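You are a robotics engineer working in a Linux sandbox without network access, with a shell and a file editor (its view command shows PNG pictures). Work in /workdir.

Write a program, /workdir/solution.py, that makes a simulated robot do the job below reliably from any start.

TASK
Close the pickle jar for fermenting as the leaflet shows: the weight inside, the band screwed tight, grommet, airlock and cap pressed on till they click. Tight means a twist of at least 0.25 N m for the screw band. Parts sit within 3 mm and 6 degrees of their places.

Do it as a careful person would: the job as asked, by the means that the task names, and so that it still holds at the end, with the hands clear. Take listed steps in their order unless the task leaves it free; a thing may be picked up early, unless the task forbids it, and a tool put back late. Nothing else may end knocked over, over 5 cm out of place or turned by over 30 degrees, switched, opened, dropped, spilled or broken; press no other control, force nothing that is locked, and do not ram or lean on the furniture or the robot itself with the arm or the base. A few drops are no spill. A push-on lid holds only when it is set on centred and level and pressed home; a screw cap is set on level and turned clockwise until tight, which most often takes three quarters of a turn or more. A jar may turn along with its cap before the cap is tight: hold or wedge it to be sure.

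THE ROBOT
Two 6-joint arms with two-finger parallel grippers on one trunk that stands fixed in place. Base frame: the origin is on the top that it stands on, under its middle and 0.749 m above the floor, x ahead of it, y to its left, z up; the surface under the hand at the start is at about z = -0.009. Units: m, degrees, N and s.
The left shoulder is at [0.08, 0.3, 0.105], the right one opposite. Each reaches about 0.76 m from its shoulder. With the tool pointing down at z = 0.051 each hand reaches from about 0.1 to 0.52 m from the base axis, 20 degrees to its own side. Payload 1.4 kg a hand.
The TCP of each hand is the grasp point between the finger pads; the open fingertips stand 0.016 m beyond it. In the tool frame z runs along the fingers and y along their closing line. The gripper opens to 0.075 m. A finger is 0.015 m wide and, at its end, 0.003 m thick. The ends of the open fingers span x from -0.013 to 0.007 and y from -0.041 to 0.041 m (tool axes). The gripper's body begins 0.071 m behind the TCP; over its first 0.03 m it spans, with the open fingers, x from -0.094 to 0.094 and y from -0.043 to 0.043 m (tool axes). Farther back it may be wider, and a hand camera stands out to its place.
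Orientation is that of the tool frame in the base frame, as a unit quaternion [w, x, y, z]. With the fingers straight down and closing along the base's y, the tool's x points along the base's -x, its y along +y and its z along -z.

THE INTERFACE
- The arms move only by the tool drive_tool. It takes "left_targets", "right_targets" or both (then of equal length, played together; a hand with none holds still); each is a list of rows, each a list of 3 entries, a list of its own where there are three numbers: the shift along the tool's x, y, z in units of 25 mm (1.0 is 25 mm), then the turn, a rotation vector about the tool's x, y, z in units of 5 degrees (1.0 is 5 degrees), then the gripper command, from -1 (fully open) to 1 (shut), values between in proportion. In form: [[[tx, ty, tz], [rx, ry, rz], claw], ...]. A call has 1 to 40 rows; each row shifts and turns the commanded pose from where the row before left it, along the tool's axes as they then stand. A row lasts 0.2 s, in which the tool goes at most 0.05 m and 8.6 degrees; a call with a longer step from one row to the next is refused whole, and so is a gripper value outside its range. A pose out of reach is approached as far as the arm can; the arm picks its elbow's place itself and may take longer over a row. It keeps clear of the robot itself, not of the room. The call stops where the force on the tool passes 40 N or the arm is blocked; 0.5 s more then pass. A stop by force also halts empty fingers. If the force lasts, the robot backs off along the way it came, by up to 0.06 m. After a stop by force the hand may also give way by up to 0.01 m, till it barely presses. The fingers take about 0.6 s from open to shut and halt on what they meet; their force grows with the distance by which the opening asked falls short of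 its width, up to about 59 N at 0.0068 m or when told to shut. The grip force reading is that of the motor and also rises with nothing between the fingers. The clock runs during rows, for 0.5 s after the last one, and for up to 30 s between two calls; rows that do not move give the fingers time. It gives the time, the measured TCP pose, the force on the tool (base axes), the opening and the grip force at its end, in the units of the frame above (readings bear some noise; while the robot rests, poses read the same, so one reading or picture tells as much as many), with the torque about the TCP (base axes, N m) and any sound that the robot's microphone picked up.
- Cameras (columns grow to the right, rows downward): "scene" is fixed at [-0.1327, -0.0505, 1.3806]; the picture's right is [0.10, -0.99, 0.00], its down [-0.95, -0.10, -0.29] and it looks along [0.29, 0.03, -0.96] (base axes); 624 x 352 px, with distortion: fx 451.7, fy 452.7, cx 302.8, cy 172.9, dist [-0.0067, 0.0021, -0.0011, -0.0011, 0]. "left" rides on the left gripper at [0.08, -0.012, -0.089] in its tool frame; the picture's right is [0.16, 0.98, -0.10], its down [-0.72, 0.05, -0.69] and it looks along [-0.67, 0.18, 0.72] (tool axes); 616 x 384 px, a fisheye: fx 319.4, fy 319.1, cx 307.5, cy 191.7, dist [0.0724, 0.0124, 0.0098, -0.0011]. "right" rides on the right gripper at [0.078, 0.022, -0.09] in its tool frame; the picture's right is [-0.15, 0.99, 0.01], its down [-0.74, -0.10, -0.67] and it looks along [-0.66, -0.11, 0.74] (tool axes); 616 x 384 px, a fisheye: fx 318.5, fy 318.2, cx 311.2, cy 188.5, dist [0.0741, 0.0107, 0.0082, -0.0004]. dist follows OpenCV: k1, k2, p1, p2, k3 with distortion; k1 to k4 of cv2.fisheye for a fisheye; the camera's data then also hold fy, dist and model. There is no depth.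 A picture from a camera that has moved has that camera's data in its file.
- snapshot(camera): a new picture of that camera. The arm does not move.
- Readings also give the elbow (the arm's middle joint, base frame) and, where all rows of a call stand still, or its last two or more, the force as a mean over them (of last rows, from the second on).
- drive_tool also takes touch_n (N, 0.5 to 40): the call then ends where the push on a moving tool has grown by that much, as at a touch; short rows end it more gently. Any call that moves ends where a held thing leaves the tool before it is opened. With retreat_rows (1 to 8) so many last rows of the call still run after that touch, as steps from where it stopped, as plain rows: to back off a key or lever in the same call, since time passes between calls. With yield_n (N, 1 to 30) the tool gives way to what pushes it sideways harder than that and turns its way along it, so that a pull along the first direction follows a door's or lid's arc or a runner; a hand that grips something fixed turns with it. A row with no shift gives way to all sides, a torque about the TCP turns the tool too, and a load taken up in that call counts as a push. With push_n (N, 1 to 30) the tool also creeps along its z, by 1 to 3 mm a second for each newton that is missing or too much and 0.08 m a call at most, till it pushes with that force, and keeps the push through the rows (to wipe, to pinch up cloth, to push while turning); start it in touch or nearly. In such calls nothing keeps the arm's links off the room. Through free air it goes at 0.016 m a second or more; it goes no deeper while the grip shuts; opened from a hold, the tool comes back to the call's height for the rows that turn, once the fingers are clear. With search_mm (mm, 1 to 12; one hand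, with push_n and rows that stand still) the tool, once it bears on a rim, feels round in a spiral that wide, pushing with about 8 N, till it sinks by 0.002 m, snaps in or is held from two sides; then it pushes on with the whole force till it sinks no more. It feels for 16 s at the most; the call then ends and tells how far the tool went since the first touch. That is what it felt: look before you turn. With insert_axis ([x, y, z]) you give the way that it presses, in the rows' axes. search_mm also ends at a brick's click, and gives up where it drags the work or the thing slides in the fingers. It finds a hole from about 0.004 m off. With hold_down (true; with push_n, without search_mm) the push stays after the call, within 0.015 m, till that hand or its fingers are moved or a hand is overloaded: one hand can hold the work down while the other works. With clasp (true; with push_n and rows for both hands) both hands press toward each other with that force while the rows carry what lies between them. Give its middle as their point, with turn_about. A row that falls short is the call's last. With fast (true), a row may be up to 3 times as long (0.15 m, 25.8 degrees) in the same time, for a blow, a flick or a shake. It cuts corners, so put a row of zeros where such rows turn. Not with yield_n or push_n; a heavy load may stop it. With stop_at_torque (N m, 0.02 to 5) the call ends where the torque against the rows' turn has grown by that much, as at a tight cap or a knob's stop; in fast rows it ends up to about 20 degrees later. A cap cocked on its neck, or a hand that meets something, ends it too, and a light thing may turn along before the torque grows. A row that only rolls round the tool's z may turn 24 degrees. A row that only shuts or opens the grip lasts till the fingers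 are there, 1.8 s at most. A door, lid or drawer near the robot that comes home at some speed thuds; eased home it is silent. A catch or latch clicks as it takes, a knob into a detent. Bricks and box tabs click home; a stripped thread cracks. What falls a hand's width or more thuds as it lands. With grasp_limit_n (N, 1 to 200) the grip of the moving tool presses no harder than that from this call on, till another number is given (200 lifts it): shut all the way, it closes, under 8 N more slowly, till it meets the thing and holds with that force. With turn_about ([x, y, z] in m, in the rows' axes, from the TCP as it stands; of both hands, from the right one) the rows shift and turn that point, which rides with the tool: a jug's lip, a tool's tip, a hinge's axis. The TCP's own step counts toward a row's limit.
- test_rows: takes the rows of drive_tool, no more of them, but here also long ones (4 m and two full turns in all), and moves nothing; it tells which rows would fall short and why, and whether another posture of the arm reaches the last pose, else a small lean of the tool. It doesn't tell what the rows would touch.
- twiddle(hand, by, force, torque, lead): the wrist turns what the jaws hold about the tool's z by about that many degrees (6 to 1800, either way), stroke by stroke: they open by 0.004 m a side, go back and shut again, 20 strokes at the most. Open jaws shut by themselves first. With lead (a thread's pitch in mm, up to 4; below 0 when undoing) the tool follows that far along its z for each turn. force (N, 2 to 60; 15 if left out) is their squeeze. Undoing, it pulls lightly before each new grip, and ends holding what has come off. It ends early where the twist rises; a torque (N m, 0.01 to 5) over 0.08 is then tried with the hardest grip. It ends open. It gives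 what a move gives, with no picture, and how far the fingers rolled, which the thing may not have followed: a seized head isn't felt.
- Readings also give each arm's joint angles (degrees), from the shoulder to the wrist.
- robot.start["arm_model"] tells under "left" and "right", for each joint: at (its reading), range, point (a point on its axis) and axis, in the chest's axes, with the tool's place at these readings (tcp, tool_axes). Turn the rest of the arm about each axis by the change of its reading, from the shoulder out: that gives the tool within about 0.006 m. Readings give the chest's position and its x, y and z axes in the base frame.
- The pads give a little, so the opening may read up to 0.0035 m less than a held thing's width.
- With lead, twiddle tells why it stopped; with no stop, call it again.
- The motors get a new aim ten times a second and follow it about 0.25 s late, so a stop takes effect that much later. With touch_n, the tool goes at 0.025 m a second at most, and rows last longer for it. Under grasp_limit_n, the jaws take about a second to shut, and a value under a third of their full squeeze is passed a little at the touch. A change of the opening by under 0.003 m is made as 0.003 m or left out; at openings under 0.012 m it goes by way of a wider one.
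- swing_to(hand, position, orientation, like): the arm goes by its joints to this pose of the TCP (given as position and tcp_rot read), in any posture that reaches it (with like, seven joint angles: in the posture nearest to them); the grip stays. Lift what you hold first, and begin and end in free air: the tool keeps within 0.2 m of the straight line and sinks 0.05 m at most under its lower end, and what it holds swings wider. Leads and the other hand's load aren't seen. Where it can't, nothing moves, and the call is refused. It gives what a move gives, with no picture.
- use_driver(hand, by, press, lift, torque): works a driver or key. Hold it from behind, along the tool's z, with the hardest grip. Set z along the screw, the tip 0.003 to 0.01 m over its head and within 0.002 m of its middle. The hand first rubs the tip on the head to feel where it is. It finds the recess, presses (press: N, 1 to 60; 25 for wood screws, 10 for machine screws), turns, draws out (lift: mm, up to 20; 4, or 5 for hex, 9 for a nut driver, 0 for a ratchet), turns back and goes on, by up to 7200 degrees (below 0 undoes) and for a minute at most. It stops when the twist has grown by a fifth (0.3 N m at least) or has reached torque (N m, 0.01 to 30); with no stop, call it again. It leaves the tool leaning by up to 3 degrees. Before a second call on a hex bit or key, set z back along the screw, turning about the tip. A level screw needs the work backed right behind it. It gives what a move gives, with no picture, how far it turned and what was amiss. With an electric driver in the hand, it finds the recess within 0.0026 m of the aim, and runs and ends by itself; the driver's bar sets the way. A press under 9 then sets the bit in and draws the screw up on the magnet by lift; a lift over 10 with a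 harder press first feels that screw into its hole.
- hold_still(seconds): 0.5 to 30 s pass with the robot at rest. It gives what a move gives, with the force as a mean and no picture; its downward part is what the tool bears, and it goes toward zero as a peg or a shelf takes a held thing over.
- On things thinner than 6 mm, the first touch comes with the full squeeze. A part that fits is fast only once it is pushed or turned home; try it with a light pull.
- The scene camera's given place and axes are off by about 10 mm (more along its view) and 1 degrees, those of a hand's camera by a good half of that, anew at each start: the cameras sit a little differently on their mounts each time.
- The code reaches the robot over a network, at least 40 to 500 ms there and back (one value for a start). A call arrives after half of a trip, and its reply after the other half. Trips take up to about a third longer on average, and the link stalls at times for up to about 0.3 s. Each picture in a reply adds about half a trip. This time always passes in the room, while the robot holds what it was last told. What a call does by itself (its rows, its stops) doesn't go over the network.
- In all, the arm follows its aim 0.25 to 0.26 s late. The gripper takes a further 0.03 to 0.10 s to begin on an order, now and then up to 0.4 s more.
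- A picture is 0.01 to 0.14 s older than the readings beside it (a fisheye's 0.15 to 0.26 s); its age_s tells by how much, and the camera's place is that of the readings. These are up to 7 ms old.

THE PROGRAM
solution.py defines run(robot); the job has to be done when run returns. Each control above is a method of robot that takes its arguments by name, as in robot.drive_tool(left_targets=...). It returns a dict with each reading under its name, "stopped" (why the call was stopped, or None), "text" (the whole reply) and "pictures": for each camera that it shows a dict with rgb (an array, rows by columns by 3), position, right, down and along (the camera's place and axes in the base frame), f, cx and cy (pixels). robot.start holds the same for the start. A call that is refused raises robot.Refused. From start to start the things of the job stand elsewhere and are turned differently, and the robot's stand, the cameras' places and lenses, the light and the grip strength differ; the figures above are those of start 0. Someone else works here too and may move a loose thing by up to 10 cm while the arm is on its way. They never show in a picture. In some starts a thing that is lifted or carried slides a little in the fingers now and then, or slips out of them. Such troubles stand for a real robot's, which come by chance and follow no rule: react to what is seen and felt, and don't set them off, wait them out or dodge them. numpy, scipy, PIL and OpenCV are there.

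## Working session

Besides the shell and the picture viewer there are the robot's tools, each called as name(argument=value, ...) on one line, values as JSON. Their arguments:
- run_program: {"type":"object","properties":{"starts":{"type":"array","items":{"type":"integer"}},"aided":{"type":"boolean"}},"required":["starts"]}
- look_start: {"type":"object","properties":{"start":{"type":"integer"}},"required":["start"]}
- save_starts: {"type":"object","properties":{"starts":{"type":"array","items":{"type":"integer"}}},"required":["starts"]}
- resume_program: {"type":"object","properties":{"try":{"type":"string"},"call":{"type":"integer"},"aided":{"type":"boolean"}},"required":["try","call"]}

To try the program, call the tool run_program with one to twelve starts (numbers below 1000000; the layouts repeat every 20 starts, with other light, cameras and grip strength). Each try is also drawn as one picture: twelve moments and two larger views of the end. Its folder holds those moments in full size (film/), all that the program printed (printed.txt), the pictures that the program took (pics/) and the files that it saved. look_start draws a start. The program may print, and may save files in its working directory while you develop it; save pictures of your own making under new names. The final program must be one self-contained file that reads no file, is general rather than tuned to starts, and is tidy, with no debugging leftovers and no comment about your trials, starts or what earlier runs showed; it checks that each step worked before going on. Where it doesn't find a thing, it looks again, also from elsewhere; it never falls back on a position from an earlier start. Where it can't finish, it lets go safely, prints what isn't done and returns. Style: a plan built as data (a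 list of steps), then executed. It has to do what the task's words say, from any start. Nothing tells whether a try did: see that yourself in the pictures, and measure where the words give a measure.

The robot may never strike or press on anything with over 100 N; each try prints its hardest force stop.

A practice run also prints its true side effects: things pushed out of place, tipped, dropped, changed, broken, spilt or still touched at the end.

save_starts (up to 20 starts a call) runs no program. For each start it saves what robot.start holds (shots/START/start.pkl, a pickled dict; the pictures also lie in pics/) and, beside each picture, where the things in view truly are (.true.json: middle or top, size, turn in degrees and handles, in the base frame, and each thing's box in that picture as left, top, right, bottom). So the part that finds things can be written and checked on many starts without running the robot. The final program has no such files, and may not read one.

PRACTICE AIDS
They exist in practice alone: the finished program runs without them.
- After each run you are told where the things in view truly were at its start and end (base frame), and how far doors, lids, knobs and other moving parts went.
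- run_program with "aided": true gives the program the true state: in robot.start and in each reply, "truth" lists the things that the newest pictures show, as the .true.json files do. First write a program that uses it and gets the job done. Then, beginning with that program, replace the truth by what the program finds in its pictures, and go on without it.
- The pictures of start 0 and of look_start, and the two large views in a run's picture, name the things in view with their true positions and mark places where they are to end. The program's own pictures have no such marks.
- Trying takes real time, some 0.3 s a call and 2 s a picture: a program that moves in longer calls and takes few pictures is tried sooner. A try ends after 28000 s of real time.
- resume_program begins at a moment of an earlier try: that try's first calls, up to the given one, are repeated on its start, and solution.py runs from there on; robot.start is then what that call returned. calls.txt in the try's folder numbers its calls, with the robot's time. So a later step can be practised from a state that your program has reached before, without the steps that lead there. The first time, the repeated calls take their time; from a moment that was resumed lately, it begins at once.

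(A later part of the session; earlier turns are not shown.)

```bash
cd /workdir && cat src/s4_world.py src/s6_cell.py
```

```text
# ---------------------------------------------------------------- the things of the job

# In the tool's axes: the middle of the fingers' ends, and their lowest corner when the hand is pitched.
PINCH, FINGERTIP = np.array([(0, 0, 11), (6, 0, 17)]) * MM
PINCH_HEIGHT = 7.5 * MM


@dataclass(frozen=True)
class Grip:
    """How a part is held. tip is the fingertips' height over its foot, offset their distance from its axis."""
    tip: float
    width: float
    opening: float
    force: float
    offset: float = 0.0

    @property
    def height(self):
        return self.tip + PINCH_HEIGHT

    @property
    def play(self):
        """How far the part is likely to tilt across and about the fingers' closing line, and about its axis."""
        return np.array([3 if self.offset else 0.4, 0.7, 0.1]) * DEG


@dataclass(eq=False)
class Part:
    """A part: colour is its range of redness, blueness and lightness; it can lie at the inclinations rests."""
    name: str
    shape: Turned
    colour: list
    rests: tuple
    grip: Grip
    seat: float = 0.0
    proof: float = 0.3

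    def likeness(self, views, pose):
        """The share of the part that shows its colour in the views, if it is at a pose. Undersides may be darker."""
        colour = self.colour - np.outer(UP, [0.6, 0]) * (pose.axis[2] < -0.5)
        core = [view.project(pose.to_world(self.shape.core)) for view in views]
        shown = np.array([sample(view.clear, pixels) for view, pixels in zip(views, core)])
        alike = np.array([view.likeness(pixels, colour) for view, pixels in zip(views, core)])
        return (shown * alike).sum() / (shown.sum() + 1)


JAR = Part('jar', Turned.from_millimetres(
    [(0, 0), (39, 0), (39, 82), (22, 100), (0, 100)], [(22.5, 100), (42.2, 82), (42, 1.5)],
    [(27.2, 108, 27.2, 124), (42, 8, 42.3, 82), (39, 82, 22.5, 100), (42.2, 82, 26, 106), (39.1, 8, 39.1, 82)]),
    [(-0.15, 0.12), (-0.9, -0.24), (-0.9, 0.4)], (0,), Grip(0.106, 0.054, 0.075, 200), proof=0.13)
WEIGHT = Part('glass weight', Turned.from_millimetres(
    [(0, 0), (21.3, 0), (21.3, 10), (7, 10), (7, 23), (0, 23)], [(21.3, 10), (21.1, 0.4), (6.9, 23.2), (7, 10.5)],
    [(21.4, 0, 21.4, 10), (7, 10, 7, 23)]),
    [(-0.32, -0.09), (-0.2, 0.15), (-0.7, 0.4)], (0, 138), Grip(0.013, 0.014, 0.034, 30), seat=0.098, proof=0.14)
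RING = Part('sealing ring', Turned.from_millimetres(
    [(20.1, 0), (23, 0), (23, 5), (27.1, 5), (27.1, 8), (20.1, 8)],
    [(27.1, 8), (20.1, 8), (27.1, 5), (20.1, 0), (23, 0)], [(27.1, 5, 27.1, 8)]),
    [(0.25, 1.5), (-1.1, 0.5), (-0.7, 0.7)], (0, 180), Grip(0.0035, 0.007, 0.024, 14, 0.0236), seat=0.119)
LID = Part('vented lid', Turned.from_millimetres(
    [(6.9, 6), (16.5, 6), (16.5, 0), (19.2, 0), (19.2, 6), (27.1, 6), (27.1, 9), (6.9, 9)],
    [(27.1, 9), (6.9, 9), (27.1, 6), (6.9, 6), (19.2, 0), (16.5, 0)], [(27.1, 6, 27.1, 9)]),
    [(-0.18, 0.08), (-0.08, 0.28), (-0.22, 1.2)], (0, 180), Grip(0.005, 0.054, 0.074, 16), seat=0.121)
BAND = Part('screw band', Turned.from_millimetres(
    [(28, 0), (30.7, 0), (30.4, 20), (22.1, 20), (22.1, 17.5), (28, 17.5)],
    [(30.3, 20), (22.1, 20), (22.1, 17.5), (30.7, 0), (28, 0)], [(30.8, 0, 30.8, 20)]),
    [(0.03, 0.55), (-2.8, -0.3), (-0.9, 0.7)], (0, 90, 180), Grip(0.007, 0.061, 0.075, 200), seat=0.112)
GROMMET = Part('grommet', Turned.from_millimetres(
    [(4.5, 0), (6.1, 0), (6.1, 6), (10.6, 6), (10.6, 14), (4.5, 14)],
    [(10.6, 14), (10.6, 6.3), (6.1, 0), (4.5, 14), (4.5, 0)], [(10.6, 6, 10.6, 14), (6.1, 0, 6.1, 6)]),
    [(-0.2, 0.2), (-0.25, 0.3), (-3.0, -0.6)], (0, 52, 90, 180), Grip(0.0085, 0.022, 0.042, 12), seat=0.124, proof=0.22)
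AIRLOCK = Part('airlock', Turned.from_millimetres(
    [(0, 13.5), (15, 13.5), (15.6, 59), (13.8, 59), (13.8, 58), (0, 58)],
    [(16, 59), (13, 58.6), (16, 13.3), (4.2, 0)], [(16, 13, 16, 59), (4.2, 0, 4.2, 13)]),
    [(-0.11, 0.05), (-0.06, 0.2), (-0.55, 0.3)], (0, 90, 180), Grip(0.028, 0.032, 0.054, 40), seat=0.125, proof=0.14)
FLOAT = Part('airlock float', Turned.from_millimetres(
    [(0, 27), (7.5, 27), (7.5, 0), (10.4, 0), (10.4, 30), (0, 30)], [(10.4, 30), (10.3, 0), (7.5, 0)],
    [(10.3, 0, 10.4, 30)]),
    [(-2.2, -0.12), (0.18, 1.4), (-1.5, 0.6)], (0, 90, 180), Grip(0.022, 0.021, 0.042, 15), seat=0.149, proof=0.2)
CAP = Part('airlock cap', Turned.from_millimetres(
    [(0, 9), (16.5, 9), (16.5, 0), (19.3, 0), (19.3, 12), (0, 12)], [(19.3, 12), (19.1, 0), (16.5, 0), (16.5, 9)],
    [(19.2, 0, 19.3, 12)]),
    [(0.3, 3.0), (-1.8, 1.6), (-0.9, 0.7)], (0, 90, 180), Grip(0.004, 0.039, 0.060, 30), seat=0.175)
PARTS = [JAR, BAND, LID, RING, CAP, FLOAT, WEIGHT, GROMMET, AIRLOCK]

SOCKET, SOCKET_SIZE = np.array([0.12, 0.05, 0.0]), np.array([0.016, 0.016, 0.017])
LEAFLET_FACE = np.array([(-0.21, 0, 0.004), (0.21, 0, 0.004), (0.21, 0.149, 0.267), (-0.21, 0.149, 0.267)])
LEAFLET_BOX, LEAFLET_NORMAL = np.array([0.21, 0.097, 0.267]), np.array([0, -0.866, 0.5])
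# The robot's fixed pieces as boxes (middle, half size): the plate under each arm, and the camera's mast.
FOOT_PLATE = np.array([0.04, 0.104, 0.021])
MAST = np.array([[(0, 0, 0), (0.056, 0.033, 0.045)], [(0, 0, 0), (0.033, 0.056, 0.045)],
                 [(0, 0, 0), (0.042, 0.038, 0.1)], [(-0.013, 0, 0.12), (0.026, 0.018, 0.02)],
                 [(-0.031, 0, 0.17), (0.03, 0.018, 0.03)], [(-0.097, 0, 0.35), (0.074, 0.018, 0.15)]])


def stack(parts):
    """One body made of parts in their places on the jar."""
    return Turned([section + [0, part.seat] for part in parts for section in part.shape.sections],
                  np.vstack([part.shape.rims + [0, part.seat] for part in parts]),
                  np.vstack([part.shape.walls + [0, part.seat] for part in parts]))


def spot_leaflet(views, board):
    """The pose of the leaflet, which stands on the table behind the board."""
    face = Wire(list(zip(LEAFLET_FACE, np.roll(LEAFLET_FACE, 1, 0))), 0.02)
    places = board.to_world(grid(spread(0.45, 0.008), np.arange(0.12, 0.35, 0.008), [0])) * FLAT
    views = [copy(view) for view in views]
    for view in views:
        width = 0.006 / view.pixel_size(view.eye * FLAT)
        view.soft_grain = blurred(view.grain, width) - blurred(view.grain, 3 * width)
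    found = [pose for axes in about(UP, spread(14, 2) * DEG) @ board.axes
             for pose in best_shifts(views, face, Pose((board.place - BOARD_SIZE) * UP, axes), places, 2)]
    return best_of(fit(views, face, pose, [0.02, 0.02, MM], [1e-3, 1e-3, 3 * DEG], (8, 5, 3, 2))
                   for pose in sorted(found, key=lambda pose: -pose.support)[:8])


class World:
    """What is known of the table: board, leaflet, where the parts are and which of them are on the jar."""

    def __init__(self, views, arms):
        self.board = calibrate(views, spot_board(views))
        self.fixtures = [(arm.model.stand.to_world(arm.model.linkage.base), FOOT_PLATE) for arm in arms] + list(MAST)
        for view in views:
            anchor(view, self.board)
        balance_colours(views, self.board)
        self.table = self.board.place[2] - BOARD_SIZE[2]
        self.leaflet = spot_leaflet(views, self.board)
        self.poses, self.fitted = {}, []

    def note(self, part, pose, strictness=1.0):
        """Keeps a pose of a part if the pictures bear it out, and tells whether they do."""
        if pose.support > strictness * part.proof:
            self.poses[part] = pose
        return self.poses.get(part) is pose

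    def beyond_board(self, points):
        return box_distance(self.board.to_own(points)[..., :2], BOARD_SIZE[:2] / 2)

    def odds(self, points):
        """How likely it is that a part has strayed as far from the board as these points, from 0 to 1."""
        return 1 / (1 + (np.maximum(0, self.beyond_board(points)) / 0.2) ** 3)

    def ground(self, points):
        return self.table + BOARD_SIZE[2] * (self.beyond_board(points) < 0)

    def shape(self, part):
        """The shape of a part; the jar's includes what has been fitted to it."""
        return stack([JAR] + self.fitted) if part is JAR else part.shape

    def jar_body(self, *added):
        """The jar's own edges, as far as the parts on it do not hide them."""
        return Turned(stack([JAR, *self.fitted, *added]).sections, JAR.shape.rims, JAR.shape.walls)

    def seat_shape(self, *added):
        """What shows best where the next part has to go: the parts that close the jar, or else the jar."""
        closure = [*self.fitted, *added][1:]
        return stack(closure) if closure else self.jar_body(*added)

    def shows_jar(self, view, pose, *added):
        """Tells whether a view shows the jar's body at a pose that was judged by the parts on it."""
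        seen = fit([view], self.jar_body(*added), pose, 2 * MM, 0.3 * DEG, pivot=JAR.shape.height)
        return seen.support > 1.15 * JAR.proof

    def seat_proof(self):
        return 0.25 if RING in self.fitted else JAR.proof

    def on_jar(self, point):
        if JAR not in self.poses:
            return False
        offset = point - self.poses[JAR].place
        return norm(offset * FLAT) < 0.035 and offset[2] > 0.08

    def lies_on_jar(self, part):
        return part in self.poses and self.on_jar(self.poses[part].place)

    def room(self, points, radii, ignore=(), low=False):
        """The least gap between sets of spheres and the things on the table. Those that are low may skim the ground."""
        on_board, on_leaflet = self.board.to_own(points), self.leaflet.to_own(points)
        heights = np.array([on_board[..., 2], points[..., 2] - self.table]) - radii
        over_board, over_table = np.where(low, 3 * (heights + 2 * MM), heights)
        ground = np.minimum(over_table, np.maximum(over_board, self.beyond_board(points) - radii - 2 * MM))
        leaflet = np.maximum(box_distance(on_leaflet - LEAFLET_BOX * LEFT, LEAFLET_BOX), on_leaflet @ LEAFLET_NORMAL)
        neighbours = np.maximum(WORK_AREA[1, 1] - abs(points[..., 1]), points[..., 2] - LEAFLET_BOX[2])
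        wall = 2 * LEAFLET_BOX[1] - on_leaflet[..., 1]
        gaps = [leaflet - 8 * MM, neighbours, wall - 0.015, box_distance(on_board - SOCKET, SOCKET_SIZE)]
        gaps += [box_distance(points - middle, half) for middle, half in self.fixtures]
        gaps += [self.shape(part).distance(pose.to_own(points)) for part, pose in self.poses.items()
                 if part not in ignore]
        return np.minimum(np.min(gaps, 0) - radii, ground).min(-1)

    def standing(self, point):
        """The pose of what stands upright on the ground under a point."""
        return upright(point * FLAT + self.ground(point) * UP)

    def resting(self, shape, spot, axis):
        """The pose of a shape that is lowered on to the ground with its middle over a spot."""
        pose = Pose(spot - shape.middle * axis, frame(axis))
        hull = pose.to_world(shape.hull)
        hull = np.vstack([hull, (hull + np.roll(hull, 4, 0)) / 2, (hull + np.roll(hull, 6, 0)) / 2])
        return Pose(pose.place + (self.ground(hull) - hull[:, 2]).max() * UP, pose.axes)

    def ways_to_rest(self, part, spot):
        """Poses in which a part could lie with its middle near a spot, the upright one first."""
        if part is AIRLOCK and norm(self.board.to_own(spot)[:2] - SOCKET[:2]) < 0.015:
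            return [upright(self.board.to_world(SOCKET) + 4 * MM * UP)]
        if part is not JAR and self.on_jar(spot):
            return [Pose(spot - part.shape.middle * axis, frame(axis)) for axis in inclined((0, 8, 17, 30), 30)]
        axes = inclined(part.rests, 15)
        if abs(self.beyond_board(spot)) < part.shape.radius + 5 * MM:
            out = unit(self.beyond_board(spot + MM * np.eye(3)) - self.beyond_board(spot))
            tipped = about(np.cross(UP, out), np.arange(0, 60, 8) * DEG)
            axes = np.vstack([axes] + [tipped @ axis for axis in axes if abs(axis[2]) > 0.99])
        return [self.standing(spot)] + [self.resting(part.shape, spot, axis) for axis in axes[1:]]

    def charted(self, views, chart, height, measure):
        """A map of what measure makes of each view's pixels, for the points at a height over the ground."""
        points = chart.points + along(blurred(self.ground(chart.points), 3) + height, UP)
        total, weight = 0, 0.3
        for view in views:
            shown = view.sees(points) * np.minimum(1, MM / view.pixel_size(points))
            total, weight = total + along(shown, np.atleast_3d(measure(view, view.project(points)))), weight + shown
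        return along(1 / weight, total)

    def likely_spots(self, views, part):
        """Places where a part was, and where the views show a patch of its colour and size, or its top rim."""
        chart, shape = Chart(2 * MM), part.shape
        offsets = chart.offsets(shape.radius + 0.014)
        reach, (rim_radius, rim_height) = norm(offsets), shape.rims[0]
        inside = (reach < shape.radius) & (reach > shape.sections[0][:, 0].min() - 3 * MM)
        outside = (reach > shape.radius + 4 * MM) & (reach < shape.radius + 0.014)
        rim, doubled = abs(reach - rim_radius) < 2 * MM, np.pi - 2 * bearing(offsets)

        def alike(view, pixels):
            return view.likeness(pixels, part.colour)

        def alike_and_odd(view, pixels):
            return alike(view, pixels) * oddness_of(sample(view.image, pixels))

        low = min(rim_height, 0.015)
        colour = self.charted(views, chart, rim_height if part in (JAR, AIRLOCK) else low, alike)
        grain = self.charted(views, chart, rim_height, lambda view, pixels: grain_of(sample(view.image, pixels)))
        patch = filtered(colour, inside / inside.sum())
        circle = sum(filtered(grain[..., i], rim * wave(doubled)) for i, wave in enumerate((np.cos, np.sin)))
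        maps = [circle * patch, patch - filtered(colour, outside / outside.sum()), circle]
        maps += [filtered(self.charted(views, chart, low, alike_and_odd), inside)] if part is not JAR else []
        spots = [self.board.to_world(SOCKET) * FLAT] if part is AIRLOCK else []
        spots += [self.poses[part].at(shape.middle) * FLAT] if part in self.poses else []
        for scores in maps:
            spots += [spot for spot, _ in chart.peaks(scores * self.odds(chart.points), 2, 2 * shape.radius)
                      if all(norm(spot - other) > 6 * MM for other in spots)]
        return spots

    def match(self, views, part, guesses, reach, benefit=0.0):
        """The best fit of a part near any of the guesses, of which the first is the likeliest.

        Its support counts both edges and colour; benefit is the share of it that a wrong colour leaves.
        """
        shape, middle = self.shape(part), guesses[0].at(part.shape.middle)
        views = [view for view in views if view.sees(guesses[0].to_world(shape.core)).mean() > 0.4]
        views = sorted(views, key=lambda view: view.pixel_size(middle))[:5]
        if not views:
            return Pose(guesses[0].place, guesses[0].axes)
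        steps = spread(reach, max(reach / 9, 2 * views[0].pixel_size(middle)))
        shifts = grid(steps, steps, [-3 * MM, 0, 3 * MM])
        first, *others = (best_shifts(views, shape, guess, shifts, 1)[0] for guess in guesses)
        wide = round(np.clip(2 * MM / views[0].pixel_size(middle), 3, 5))
        found = [fit(views, shape, first, [2 * MM, 2 * MM, MM], 3 * DEG, (3, 2, 2), shape.middle)]
        found += [fit(views, shape, start, 3 * MM, 7 * DEG, (wide, wide - 1, 2, 2, 2), shape.middle)
                  for start in sorted(others, key=lambda pose: -pose.support)[:6]]
        for pose in found:
            pose.support *= min(1, benefit + 1.5 * part.likeness(views, pose))
            pose.support *= 1 if pose is found[0] else 0.8 + 0.12 * max(0, pose.axis[2])
        return max(found, key=lambda pose: pose.support * extent(views, shape, pose) ** 0.5)

    def right_way_round(self, views, part, pose, expected):
        """A pose or its end-for-end twin, whichever explains the views better; in doubt, the expected way up."""
        if part in (JAR, WEIGHT) or self.on_jar(pose.place) or part is AIRLOCK and pose.axis[2] > 0.7:
            return pose
        shape = part.shape
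        twin = pose.turned(about(pose.axes[:, 0], np.pi), pose.at(shape.walls[0, :, 1].mean()))
        twin = fit(views, shape, twin, 3 * MM, 3 * DEG, (3, 2, 2), shape.middle)
        twin.support = pose.support

        def merit(each):
            shade = hollowness(views, shape, each) if part in (FLOAT, CAP) else 0
            hover = abs(self.resting(shape, each.at(shape.middle), each.axis).place - each.place)[2]
            return evidence(views, shape, each) + 120 * shade - 50 * shape.radius * hover / MM + each.axis @ expected

        return max(pose, twin, key=merit)

    def search(self, views, part):
        """The best match of a part anywhere on the table that other things do not hide."""
        others = [pose.to_world(self.shape(other).hull) for other, pose in self.poses.items() if other is not part]
        views = [view.without(*others) for view in views]
        fixed = [self.leaflet.to_world(LEAFLET_FACE)] + [middle + half * CUBE for middle, half in self.fixtures]
        open_views = [view.without(*fixed, *view.arms) for view in views]
        found = [self.match(views, part, self.ways_to_rest(part, spot), 0.012)
                 for spot in self.likely_spots(open_views, part)]
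        rough = max(found, key=lambda pose: pose.support * self.odds(pose.place))
        fine = self.match(views, part, self.ways_to_rest(part, rough.at(part.shape.middle) * FLAT), 6 * MM)
        return self.right_way_round(views, part, best_of([rough, fine]), 3 * UP)


# ---------------------------------------------------------------- planning and looking

# Joint angles of the left arm in degrees; the right arm mirrors them.
PARKED, ASIDE = (45, 114, -78, -1, 0, 0), (95, 80, -30, -3, 0, 0)
SURVEY = [(28, 106, -85, 0, -42, -83), (-15, 106, -85, 0, -42, -83), (-15, 110, -87, -7, 0, 0),
          (-52, 112, -88, -2, 0, 0), (-62, 106, -85, 0, 42, 83)]
YAWS = np.arange(-180, 180, 7.5) * DEG
# What the robot wants kept free: a gap between its arms, and a box of this half size round the base of each.
BERTH, GUARD = 0.022, np.array([0.042, 0.1, 0.066])
PASSAGE, PADDING = 3 * MM, 8 * MM  # the gap that a path should leave, and how much the models overstate sizes


class Workcell:
    """Both arms and the scene camera, with the moves and looks that every skill is made of."""

    def __init__(self, robot):
        self.link, self.scene_camera, self.world = Link(robot), FixedCamera(), None
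        self.arms = [Arm(self.link, 'left'), Arm(self.link, 'right')]
        self.tours, self.passages = dict.fromkeys(self.arms, 0), dict.fromkeys(self.arms, PASSAGE)
        self.berth = BERTH

    def other(self, arm):
        return self.arms[arm.side == 'left']

    def look(self, arm=None):
        """A view from an arm's camera, or from the scene camera."""
        view = arm.look() if arm else View(self.link.picture('scene'), self.scene_camera)
        view.arms = [body for each in self.arms
                     for body in each.model.bodies(each.joints, each.width)[:2 if each is arm else None]]
        return view

    def room(self, arm, joints, opening=None, ignore=(), low=False, alone=False):
        """The least gap that an arm leaves at each of several postures; if alone, once the other arm is aside."""
        middles, radii = arm.spheres(joints, max(arm.width, arm.opening) if opening is None else opening)
        other = self.other(arm)
        others, other_radii = other.spheres(other.posture(ASIDE) if alone else other.joints, other.width)
        berth = BERTH if alone else self.berth
        between = [((cdist(points, others) - other_radii).min(1) - radii).min() - berth for points in middles]
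        as_read = middles + (arm.model.linkage.pose(joints)[0] - arm.model.pose(joints).place)[:, None]
        guards = [(box_distance(as_read - each.model.linkage.base, GUARD) - radii)[:, radii < 0.045].min(1)
                  for each in self.arms]
        things = self.world.room(middles[:, :-1], radii[:-1], ignore, low & (radii[:-1] < 0.02))
        return np.min([things, arm.own_room(joints, middles, radii), between, *guards], 0)

    def way_out(self, arm, joints):
        """Postures that lead up from a given one, each as far from everything as a short step can get."""
        postures, steps = [joints], 0.015 * inclined((0, 25, 50), 45)
        while len(postures) < 12 and self.room(arm, postures[-1][None]) < 0.03:
            tool = arm.model.pose(postures[-1])
            options = np.array([arm.model.joints(arm.within_reach(tool.shifted(step))) for step in steps])
            postures.append(options[np.argmax(self.room(arm, options) - (arm.model.slack(options) < 0))])
        return postures

    def routes(self, arm, goal):
        """Yields paths of joint angles to a goal, the low and plain ones first."""
        for exits in (lambda joints: [joints], lambda joints: self.way_out(arm, joints)):
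            leaving, arriving = exits(arm.joints), exits(goal)[::-1]
            ends = leaving[-1], arriving[0]
            lowest = min(arm.model.pose(joints).place[2] for joints in ends)
            for height, reach in [(-1, 1), *product(np.arange(lowest + 0.02, 0.39, 0.025), (1, 0.26, 0.2))]:
                raised = [arm.raised(joints, height, 1) for joints in ends]
                drawn_in = [arm.raised(joints, height, reach) for joints in ends]
                yield arm.path([*leaving, raised[0], *drawn_in, raised[1], *arriving])

    def route(self, arm, goal):
        """The first path to a goal that keeps well clear of everything, or else the clearest one, or None."""
        ends = np.array([arm.joints, goal])
        if not self.world:
            return arm.path(ends)
        end_rooms, end_places = self.room(arm, ends) - MM, arm.model.pose(ends).place * FLAT
        best, best_lack = None, np.inf
        for path in self.routes(arm, goal):
            room, gone = self.room(arm, path), cdist(arm.model.pose(path).place * FLAT, end_places)
            lack = (np.minimum(0.015, (end_rooms + 0.3 * gone).min(1)) - room).max()
            if lack < 0:
                return path
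            if lack < best_lack and room.min() > min(self.passages[arm], end_rooms.min() - 2 * MM):
                best, best_lack = path, lack
        return best

    def travel(self, arm, goal):
        """Moves an arm to a posture, after the other one if that is in the way."""
        if self.world and self.room(arm, goal[None]) < min(0.012, self.room(arm, goal[None], alone=True)):
            self.make_way(arm, goal)
        path = self.route(arm, goal)
        if path is None:
            self.make_way(arm, goal)
            path = self.route(arm, goal)
        self.pursue(arm, path)

    def make_way(self, arm, goal):
        """Parks the other arm, or leans it right aside if an arm has to work near its shoulder."""
        other, ends = self.other(arm), arm.model.pose(np.array([arm.joints, goal])).place
        self.park(other, ASIDE if norm((ends - other.model.linkage.base) * FLAT).min() < 0.3 else PARKED)

    def park(self, arm, posture=PARKED):
        if min(abs(arm.posture(each) - arm.joints).max() for each in (posture, ASIDE)) > 5 * DEG:
            self.pursue(arm, self.route(arm, arm.posture(posture)))

    def pursue(self, arm, path):
        """Follows a path. Without one, narrower ones are allowed next; after a stop, the arms keep farther apart."""
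        if path is None:
            self.passages[arm] = max(self.passages[arm] - 2 * MM, -PADDING / 2)
            raise Setback('there is no free way for the arm')
        self.passages[arm] = PASSAGE
        if arm.follow(path):
            self.berth = min(self.berth + 0.015, 0.05)
            raise Setback('the arm was stopped on its way')

    def best_posture(self, arm, tools, costs, rate):
        """The index and the cost of the best of an array of tool poses; rate gives more costs for those in reach."""
        joints = arm.model.joints(tools)
        slack = arm.model.slack(joints)
        costs = costs + abs(joints[:, 4]) + 0.7 * abs(joints[:, 5]) + 3 * np.maximum(0, 8 * DEG - slack)
        usable = np.flatnonzero((slack > 2 * DEG) & np.isfinite(costs))
        if not len(usable):
            return 0, np.inf
        costs = costs[usable] + rate(tools[usable], joints[usable])
        return usable[costs.argmin()], costs.min()

    def watch(self, arm, point, beside=None):
        """Aims an empty hand's camera at a point between its open fingers, across the view of the other hand."""
        yaws, pitches, distances = grid(YAWS[::2], np.arange(3, 45, 8) * DEG, np.arange(0.19, 0.4, 0.02)).T
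        axes, eye = hand_axes(yaws, pitches), arm.model.mount.place
        rays = apply(axes, unit([0.018, 0, 0.03] - eye))
        tools = Pose(point - along(distances, rays) - apply(axes, eye), axes)
        other = self.other(arm)
        costs = 20 * distances
        if beside:
            costs += 4 * dot(rays, unit(point - other.model.camera_on(other.tool).place)) ** 2
        others, radii = other.spheres(other.joints, other.width)

        def rate(poses, joints):
            to_eyes = unit(poses.place + apply(poses.axes, eye) - point)
            lines = point + along(np.arange(0.04, 0.18, 0.02)[:, None], to_eyes)
            hidden = (cdist(lines.reshape(-1, 3), others) - radii).reshape(len(lines), len(joints), -1).min((0, 2))
            hidden = np.minimum(hidden, self.world.room(np.swapaxes(lines[1:], 0, 1), 0))
            cramped = self.room(arm, joints, FULL_OPENING) < 0.014
            return np.where(cramped, np.inf, 150 * np.maximum(0, 0.02 - hidden) + 0.2 * abs(joints - arm.joints).sum(1))

        index, cost = self.best_posture(arm, tools, costs, rate)
        if np.isfinite(cost):
            arm.opening = FULL_OPENING
            self.travel(arm, arm.model.joints(tools[index]))
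        return np.isfinite(cost)

    def tour(self, arm):
        """Views of the table from an empty hand, from somewhat different places each time."""
        views, veer = [], (0, 8, -7, 4)[self.tours[arm] % 4] * DEG * np.eye(6)[0]
        self.tours[arm] += 1
        arm.opening = 0.0
        for joints in arm.posture(SURVEY) + veer:
            with suppress(Setback):
                if not self.world or self.room(arm, joints[None], alone=True) > 0.012:
                    self.travel(arm, joints)
                    views.append(self.look(arm))
        self.park(arm)
        return views

    def survey(self, _):
        """Looks over the table from many places, calibrates the arms and finds the parts."""
        self.world = None
        for arm in self.arms:
            arm.opening = 0.0
            arm.follow(arm.path([arm.joints, arm.raised(arm.joints, 0.2, 1), arm.raised(arm.joints, 0.27, 0.22),
                                 arm.posture(PARKED)]))
        views = [self.look()] + [view for arm in self.arms for view in self.tour(arm)]
        world = World(views, self.arms)
        if sum(world.note(part, world.search(views, part)) for part in PARTS) < len(PARTS) - 2:
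            raise Setback('too few of the parts were seen')
        self.world = world

    def close_view(self, point):
        """A view of a point from the nearest empty hand that can get one."""
        for arm in sorted(self.arms, key=lambda each: norm(each.model.linkage.base - point)):
            if not arm.load and self.watch(arm, point):
                return self.look(arm)
        raise Setback('no hand can get a close view')

    def find(self, part):
        """Looks for a part: from where the cameras are, from all round, and from close to whatever might be it."""
        world, views = self.world, [self.look(arm) for arm in (None, *self.arms)]
        for arm in (None, *(each for each in self.arms if not each.load)):
            with suppress(Setback):
                views += self.tour(arm) + [self.look()] if arm else []
            world.poses[part] = likeliest = world.search(views, part)
            if likeliest.support * world.odds(likeliest.place) > 1.5 * part.proof:
                return
            with suppress(Setback):
                if likeliest.support > 0.4 * part.proof:
                    middle = likeliest.at(part.shape.middle)
                    views.append(self.close_view(middle))
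                    seen = world.match(views[-1:], part, world.ways_to_rest(part, middle), 0.014, 0.3)
                    if world.note(part, world.right_way_round(views[-1:], part, seen, 2 * likeliest.axis), 1.2):
                        return
        if not world.note(part, world.poses.pop(part)):
            raise Setback(f'the {part.name} is nowhere to be seen')
```

```bash
cd /workdir && cat dev/debug.py; ls dev; cat dev/inj4.py
```

```text
# ================= development instrumentation
import pickle as _pk, traceback as _tb, time as _tm, sys as _sys
_N = {'jar': 'pickle jar'}
class _D: log = []; rec = []; truth = {}; n = 0; crops = []; depth = 0; job = None; t = 0; last = {}
def _L(*a): _D.log.append(f'{_D.n:4d} ' + ' ' * _D.depth + ' '.join(str(x) for x in a))
def _f(v, k=1e3, d=1): return '(' + ' '.join(f'{x * k:.{d}f}' for x in np.ravel(v)) + ')'
def _rel(part):
    if part is None: return ""
    t, j = _D.truth.get(_N.get(part.name, part.name)), _D.truth.get('pickle jar')
    if not t or not j: return ''
    if part is JAR or norm(np.array(t['centre'][:2]) - j['centre'][:2]) > .04: return f"T{_f(t['centre'], d=0)} t{t['tilt']}"
    return f"T{_f(np.r_[np.array(t['centre'][:2]) - j['centre'][:2], t['centre'][2] - t['size'][2] / 2 - j['foot_top_z'][0] - part.seat], d=0)} t{t['tilt']}" + (f" y{t['yaw']:.0f}/{j['yaw']:.0f}" if part is BAND else '') + (f" JT{j['tilt']}" if j['tilt'] else '')
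class _Robot:
    def __init__(self, r):
        self.r, self.start, self.Refused = r, r.start, r.Refused; self.keep('start', {}, r.start)
    def keep(self, name, kw, res):
        _D.truth.update({t['name']: t for t in res.get('truth', [])}); _D.t = res.get('time_s', _D.t); _D.last = res
        _D.rec.append((name, kw, {k: ({c: {a: b for a, b in p.items() if a != 'rgb'} for c, p in v.items()} if k == 'pictures' else v) for k, v in res.items() if k != 'text'}))
    def __getattr__(self, name):
        def call(**kw):
            _D.n += 1
            if _D.n > _MAXCALLS: raise KeyboardInterrupt('call budget')
            try: res = getattr(self.r, name)(**kw)
            except self.Refused as e: _L('REFUSED', name, e); _D.rec.append((name, kw, str(e))); raise
            self.keep(name, kw, res)
            extra = {k: v for k, v in res.items() if not (k.startswith(('left_', 'right_', 'chest')) or 'allow' in k or 'so far' in k or k.startswith('stopped in') or k in ('text', 'truth', 'pictures', 'time_s', 'taken')) and v}
            if extra: _L('!', name, extra)
            return {k: v for k, v in res.items() if k != 'truth'}
        return call
def _crop(view, shape, pose, label, size=220):
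    P = shape.edges(view, pose)[0]
    if not len(P): return
    U = view.project(P); u = (U.max(0) + U.min(0)) / 2; k = size / (np.ptp(U, axis=0).max() + 24)
    M = np.array([[-k, 0, size / 2 + k * u[0]], [0, -k, size / 2 + k * u[1]]])
    im = cv2.warpAffine(view.image, M, (size, size), flags=cv2.INTER_CUBIC)
    im = (255 * (im / max(np.percentile(im, 99.5), 1)).clip(0, 1) ** 0.7).astype(np.uint8)
    for p, c in zip(U @ M[:, :2].T + M[:, 2], sample(view.clear, U)):
        if c > .5: cv2.circle(im, tuple((p * 16).astype(int)), 6, (0, 0, 255), -1, cv2.LINE_AA, 4)
    for col, w in (((0, 0, 0), 3), ((0, 255, 0), 1)): cv2.putText(im, f'{_D.n} {label} {pose.support:.2f}', (2, 12), 0, .42, col, w)
    _D.crops.append((_D.n, label, cv2.imencode('.jpg', im[..., ::-1])[1]))
def _safe(f, *a, **k):
    try: return f(*a, **k)
    except Exception as e: return f'DEBUG ERROR {e!r}'
def _wrap(owner, name, before=None, after=None):
    ns = globals()
    if not (name in ns if owner is None else hasattr(owner, name)): return
    f = ns[name] if owner is None else getattr(owner, name)
    def g(*a, **k):
        if before: _L(_safe(before, *a, **k))
        _D.depth += bool(before); caller = _sys._getframe(1).f_code.co_name
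        try: r = f(*a, **k)
        finally: _D.depth -= bool(before)
        _D.caller = caller
        if after:
            m = _safe(after, r, *a, **k)
            if m: _L(m)
        return r
    if owner is None: ns[name] = g
    else: setattr(owner, name, g)
def _tilt(p): return f'{angle_between(p.axis, UP) / DEG:.1f}'
def _drive(r, a, aims, **k):
    part = a.load or getattr(_D, 'part', None); mine = ''
    w = _D.job.world
    if a.load and w and JAR in w.poses and a.load is not JAR and norm((a.held.place - w.poses[JAR].place) * FLAT) < .04:
        mine = f'me{_f(a.held.at(part.shape.middle) - w.poses[JAR].at(part.seat + part.shape.middle))} t{_tilt(a.held)}'
    return f"{a.side[0]} n{len(aims)} {_f(a.tool.place, d=0)} e{_f(a.reading.place - a.aim.place)} F{_f(a.force, 1, 0)} Mz{a.moment[2]:.2f} w{a.width * 1e3:.1f} {mine} {_rel(part) if part else ''}"
_wrap(Arm, 'drive', None, _drive)
def _sight(r, view, shape, guesses, reach, tilt, pivot):
    side = [a.side[0] for a in _D.job.arms if a.model is view.source]
    _crop(view, shape, r, f'{_D.caller[:9]} {side[0] if side else "s"}')
    return f'sight {_D.caller} {side} r{shape.radius * 1e3:.0f} s{r.support:.2f} d{_f(r.at(pivot) - guesses[0].at(pivot))} ax{_f(r.axis[:2], 1 / DEG)} sd{_f(np.sqrt(np.diag(r.doubt)[:3]))}'
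_wrap(None, 'sight', None, _sight)
def _match(r, w, views, part, *a):
    if len(views) == 1: _crop(views[0], w.shape(part), r, 'match')
_wrap(World, 'match', None, _match)
_wrap(World, 'note', None, lambda r, w, part, pose, *a: f'note {part.name} {r} s{pose.support:.2f} {_f(pose.at(part.shape.middle), d=0)} t{_tilt(pose)} {_rel(part)}')
_wrap(Job, 'choose_grip', None, lambda r, j, arm, part, *a, **k: _D.caller == 'grasp' and f'grip {arm.side} cost {r[0]:.1f} q{_f(arm.model.joints(r[1]), 1 / DEG, 0)} pitch {angle_between(r[1].axis, -j.world.poses[part].axis) / DEG:.0f}')
for _n in ('sight_seat', 'sight_gap'): _wrap(Job, _n, None, lambda r, j, arm, *a: f'SEAT {arm.load.name} {"own" if a else "side"} ' + (f'mid{_f(arm.held.at(arm.load.shape.middle) - r[0][0] - (arm.load.seat + arm.load.shape.middle - j.world.seat_shape().height) * UP)}' if r else 'none') + f' t{_tilt(arm.held)} {_rel(arm.load)}')
_wrap(Job, 'check_hold', None, lambda r, j, arm, *a, **k: f'hold {arm.load.name} {_f(arm.hold.at(arm.load.grip.height) - PINCH)} ax{_f(arm.hold.axis[:2], 1 / DEG)}')
_wrap(Job, 'watch', None, lambda r, j, arm, point, **k: f'watch {arm.side} {r} q{_f(arm.joints, 1 / DEG, 0)} d{norm(arm.model.camera_on(arm.tool).place - point):.2f}')
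_wrap(Arm, 'lower', lambda arm, t, *a, **k: f'lower {a}', lambda r, arm, *a, **k: f'LOWERED {r * 1e3:.1f} {_rel(arm.load)}')
_wrap(None, 'blend', None, lambda r, e: f'blend {_f(r)} of ' + ' '.join(_f(v) for v, _ in e) if _D.caller == 'inspect' and norm(e[0][0]) > 0 else None)
for _n in ('take', 'find', 'let_go', 'set_down', 'present', 'twist', 'recover', 'push_home', 'rearrange', 'press_again'): _wrap(Job, _n, lambda *a, _n=_n, **k: _n)
for _n in ('inspect', 'glimpse'): _wrap(Job, _n, lambda j, p: 'inspect', lambda r, j, p: f'INSPECT {p.name} {r} ' + (f'me{_f(j.world.poses[p].at(p.shape.middle) - j.world.poses[JAR].at(p.seat + p.shape.middle))} t{_tilt(j.world.poses[p])} ' if p in j.world.poses else '') + _rel(p))
_wrap(Part, 'likeness', None, lambda r, p, v, pose: f'like {r:.2f}' if _D.caller in ('inspect', 'glimpse') else None)
_wrap(Job, 'present', None, lambda arm, j, s: f'PRESENTED {s.part.name} {arm.side[0]} p{angle_between(arm.tool.axis, -UP) / DEG:.0f} me{_f(arm.held.at(s.part.shape.middle) - j.world.poses[JAR].at(s.part.seat + s.part.shape.middle))} {_rel(s.part)}')
_wrap(Job, 'weigh_height', None, lambda r, j, p, h, d: f'weigh {h * 1e3:.1f} -> {_f(j.world.poses[p].place)}')
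def _step(job, step): _D.job = job; _D.part = step.part; return f'=== {step.words} t={_D.t}'
_wrap(None, 'carry_out', _step)
_wrap(Job, 'survey', lambda j, s: setattr(_D, 'job', j) or 'survey')
def _P(p): return p and (p.place, p.axes)
def _look(r, j, arm=None):
    w = j.world
    _D.looks.append(dict(n=_D.n, side=arm.side if arm else 'scene', cam=(r.eye, r.axes), caller=_D.caller, truth=dict(_D.truth), pic=len(_D.looks) + 1,
        arms={a.side: dict(reading=_P(a.reading), width=a.width, load=a.load and a.load.name, hold=_P(a.hold), errors=a.model.errors, cast=a.model.cast, mount=_P(a.model.mount)) for a in j.arms},
        scene=(j.scene_camera.errors, j.scene_camera.cast),
        world=w and dict(board=_P(w.board), leaflet=_P(w.leaflet), poses={p.name: _P(x) for p, x in w.poses.items()}, fitted=[p.name for p in w.fitted])))
_D.looks = []
_wrap(Job, 'look', None, _look)
_print, _run = print, run
def print(*a): _L('PRINT', *a); _print(_D.n, *a)
_MAXCALLS = 1100
def run(robot):
    t0 = _tm.process_time()
    try: _run(_Robot(robot))
    except BaseException: _L(_tb.format_exc()[-600:]); _print(_tb.format_exc()[-300:])
    finally:
        _L('END', f't={_D.t} cpu={_tm.process_time() - t0:.0f}', *[f'{p.name.split()[-1][:4]}:{_rel(p)[1:]}' for p in PARTS])
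        open('log.txt', 'w').write('\n'.join(_D.log)); _pk.dump(_D.rec, open('rec.pkl', 'wb')); _pk.dump(_D.looks, open('looks.pkl', 'wb')); _pk.dump(_D.crops, open('crops.pkl', 'wb'))
base0.py
cache
cal.pkl
cal.py
cam.py
col.pkl
common.py
cr.py
crops.py
debug.py
e.py
e1.py
e2.py
e3.py
e4.py
e5.py
e6.py
e7.py
e8.py
e9.py
ed.py
fing.pkl
fing2.pkl
fit0.py
fits.pkl
in0.k
in0.txt
in1.k
in1.txt
inj2.py
inj3.py
inj4.py
inject.py
kin.py
lg.py
lg.sh
mkres.py
mv.py
pic.py
poses.pkl
pr0.txt
pr1.txt
probe_rows.pkl
q.py
sheet.py
shp.py
solution_022.py
st_col.py
st_mover.py
st_seat.py
t10.py
t11.py
t12.py
t13.py
t14.py
t15.py
t16.py
t17.py
t18.py
t19.py
t20.py
t21.py
t22.py
t23.py
t24.py
t25.py
t26.py
t27.py
t30.py
t31.py
t32.py
t33.py
t34.py
t35.py
t36.py
t37.py
t38.py
t4.py
t5.py
t6.py
t7.py
t8.py
t9.py
t_aa.py
t_aa2.py
t_body.py
t_c2.py
t_cal.py
t_cal2.py
t_cam.py
t_col.py
t_det.py
t_err.py
t_err2.py
t_find.py
t_fing.py
t_fing2.py
t_fing3.py
t_fit.py
t_flip.py
t_g.py
t_ins.py
t_ins0.py
t_ins2.py
t_leaf.py
t_lim.py
t_link.py
t_low.py
t_meet.py
t_mount.py
t_off.py
t_plan.py
t_pose.py
t_pres.py
t_r284.py
t_r285.py
t_reach.py
t_rz.py
t_s.py
t_s344.py
t_shape.py
t_slip.py
t_srv.py
t_stiff.py
t_tone.py
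t_tw2.py
t_twin.py
t_watch.py
t_window.py
t_window2.py
t_x.py
t_zoom.py
tarm.py
tr.py
tw0.txt
tw1.txt
worlds.pkl

_MAXCALLS = 1500
class _F: rng = None; n = 0
def _maybe(p):
    _F.rng = _F.rng or np.random.default_rng(int(abs(_D.rec[0][2]['left_position'][2]) * 1e4) * 1000 + int(abs(_D.rec[0][2]['right_position'][2]) * 1e4))
    if _D.job and _D.job.world and _F.n < 9 and _F.rng.random() < p:
        _F.n += 1
        raise Setback('INJECTED ' + '<'.join(f.name for f in _tb.extract_stack()[::-1] if f.name[0] != '_' and f.name != 'g')[:70])
_settle, _pursue = Arm.settle, Job.pursue
def _se(self, *a, **k):
    _settle(self, *a, **k); _maybe(0.07)
def _pu(self, *a):
    _maybe(0.05); _pursue(self, *a)
Arm.settle, Job.pursue = _se, _pu
```

```bash
cd /workdir/dev && ls ../runs | tail -20; grep -n "===\|PRINT" ../runs/*036*304*/log.txt 2>/dev/null || (ls ../runs/ | grep 036); cat lg.sh; cat t_plan.py; cat t_flip.py
```

```text
034_start291
034_start292
034_start295
034_start297
035_start400
035_start401
035_start402
035_start403
035_start404
035_start405
035_start406
035_start407
035_start408
035_start409
035_start410
035_start411
036_start304
036_start324
036_start344
036_start404
1:   0 === look over the table t=0.0
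25:  27 === stand the jar where both hands reach it t=65.5
63:  53 === lay the weight into the jar t=140.6
141:  97 === lay the sealing ring on the rim t=212.6
226: 145 === lay the lid on the ring t=296.2
323: 200 === screw the band tight t=386.3
487: 319 === press the grommet into the lid t=636.0
571: 372 === press the airlock into the grommet t=717.7
648: 424 === put the float into the airlock t=801.3
657: 424  PRINT Setback: there is no way to grip the airlock float.
838: 539 === press the cap on the airlock t=1020.0
930: 598 PRINT The jar is closed.
#!/bin/sh
# lg.sh run start from to [exclude-regex]
awk -v a=${3:-0} -v b=${4:-99999} '$1+0>=a && $1+0<=b' /workdir/runs/$(printf %03d $1)_start$2/log.txt | grep -Ev "${5:-zzzz}" | sed 's/  */ /g' | cut -c1-170
exec(open('common.py').read())
class Fake:
    class Refused(Exception): pass
def world(s):
    global calibrate,spot_board
    M,V,T,b,G=calibrated(s); calibrate=lambda v,x:b; spot_board=lambda v:0; V=V[:11]
    W=World(V)
    for p in PARTS: W.note(p,W.search(V,p))
    return [(x.place,x.axes) for x in [W.board,W.leaflet]+[W.poses[p] for p in PARTS]]
def job(s):
    r=Fake(); r.start=survey_log(s)[0]; J=Job(r); E=pickle.load(open('cal.pkl','rb'))[s][0]
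    for a in J.arms: a.model.errors=E[a.side]; a.reading=Pose(*a.model.linkage.pose(a.posture(PARKED)))
    W=J.world=World.__new__(World); W.board,W.leaflet,*P=[Pose(*x) for x in pickle.load(open('worlds.pkl','rb'))[s]]; W.table=W.board.place[2]-.015; W.fixtures=[(a.model.stand.to_world(a.model.linkage.base), FOOT_PLATE) for a in J.arms]+list(MAST); W.poses=dict(zip(PARTS,P)); W.fitted=[]
    return J
def one(s):
    J=job(s); W=J.world; t0=time.time(); out=[f'{s}']
    def take(p,foot=None,leeway=24):
        c,tool,a=min(((*J.choose_grip(a,p,foot),a) for a in J.arms),key=lambda x:x[0]); nm=p.name.split()[-1][:2]
        if c>min(16,J.fetch_cost(p,foot))+leeway: out.append(nm+':NONE'); return None
        o=J.other(a); J.park=lambda x,p=PARKED: setattr(x,"reading",Pose(*x.model.linkage.pose(x.posture(p)))); J.park(a); J.make_way(a,a.model.joints(tool))
        q=a.model.joints(tool); ok=J.route(a,a.model.joints(a.within_reach(tool.shifted(-.045*tool.axis)))) is not None
        h=W.poses.pop(p).seen_from(tool); a.load=p; a.hold=Pose(h.place,frame(h.axis)); a.width=p.grip.width
        out.append(f"{nm}:{a.side[0]}{np.arctan2(-h.axis[0],-h.axis[2])/DEG:.0f}"+(f'/c{c:.0f}' if c>7 else '')+('' if ok else '!ROUTE')); return a
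    J.take=take; J.berth=float(os.environ.get("B",J.berth)); J.travel=lambda a,g: J.route(a,g) is None and out.append('!ROUTE2')
    for a in J.arms: a.settle=a.lower=lambda *x:0
    def let_go(a,t):
        P=t.carrying(a.hold); out.append(f'->{(P.place[:2]*100).round()}t{angle_between(P.axis,UP)/DEG:.0f}'.replace('.','')); W.poses[a.load]=W.resting(a.load.shape,P.at(a.load.shape.middle),UP if P.axis[2]>.9 else unit(P.axis*FLAT)); a.load=None
    J.let_go=let_go; J.examine=lambda *a:True
    try:
        out.append(str((W.poses[JAR].place[:2]*100).round()).replace('.','')); J.station_jar()
        for st in PLAN[2:]:
            a=J.fetch(st.part,W.poses[JAR].at(st.part.seat+st.entry+.006)); a.load=None; W.fitted.append(st.part)
    except Setback as e: out.append('SETBACK '+str(e))
    print(*out,'%.0fs'%(time.time()-t0),flush=True)
if __name__=='__main__':
    if not os.path.exists('worlds.pkl'): pickle.dump(pmap(world,range(20)),open('worlds.pkl','wb'))
    pmap(one,[int(a) for a in sys.argv[1:]] or range(20))
src=open('t_plan.py').read()
src=src.replace("def one(s):\n","def one(x):\n    s,pi,rest,yaw,where=x\n").replace("out=[f'{s}']","out=[f'{s} {PARTS[pi].name} {rest} {where}']")
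i=src.index("        out.append(str((W.poses[JAR]"); j=src.index("    except Setback")
src=src[:i]+'''        p=PARTS[pi]; st=[t for t in PLAN if t.part is p][0]
        for t in PLAN[2:PLAN.index(st)]: del W.poses[t.part]; W.fitted.append(t.part)
        W.poses[p]=W.resting(p.shape,W.poses[JAR].place+np.r_[where,0],np.cos(rest*DEG)*UP+np.sin(rest*DEG)*heading(yaw*DEG))
        J.fetch(p,W.poses[JAR].at(st.clearance))
'''+src[j:src.index("if __name__")]
exec(src)
rng=np.random.default_rng(int(sys.argv[1])); X=[]
for i,p in enumerate(PARTS):
    for r in p.rests[1:]:
        if len(sys.argv)>2 and p.name.split()[-1] not in sys.argv[2:]: continue
        for k in range(int(os.environ.get('K',2))): X.append((int(rng.integers(20)),i,r,rng.uniform(0,360),(rng.uniform(.08,.16)*heading(rng.uniform(0,3.5))[:2]).round(2)))
pmap(one,X)
```

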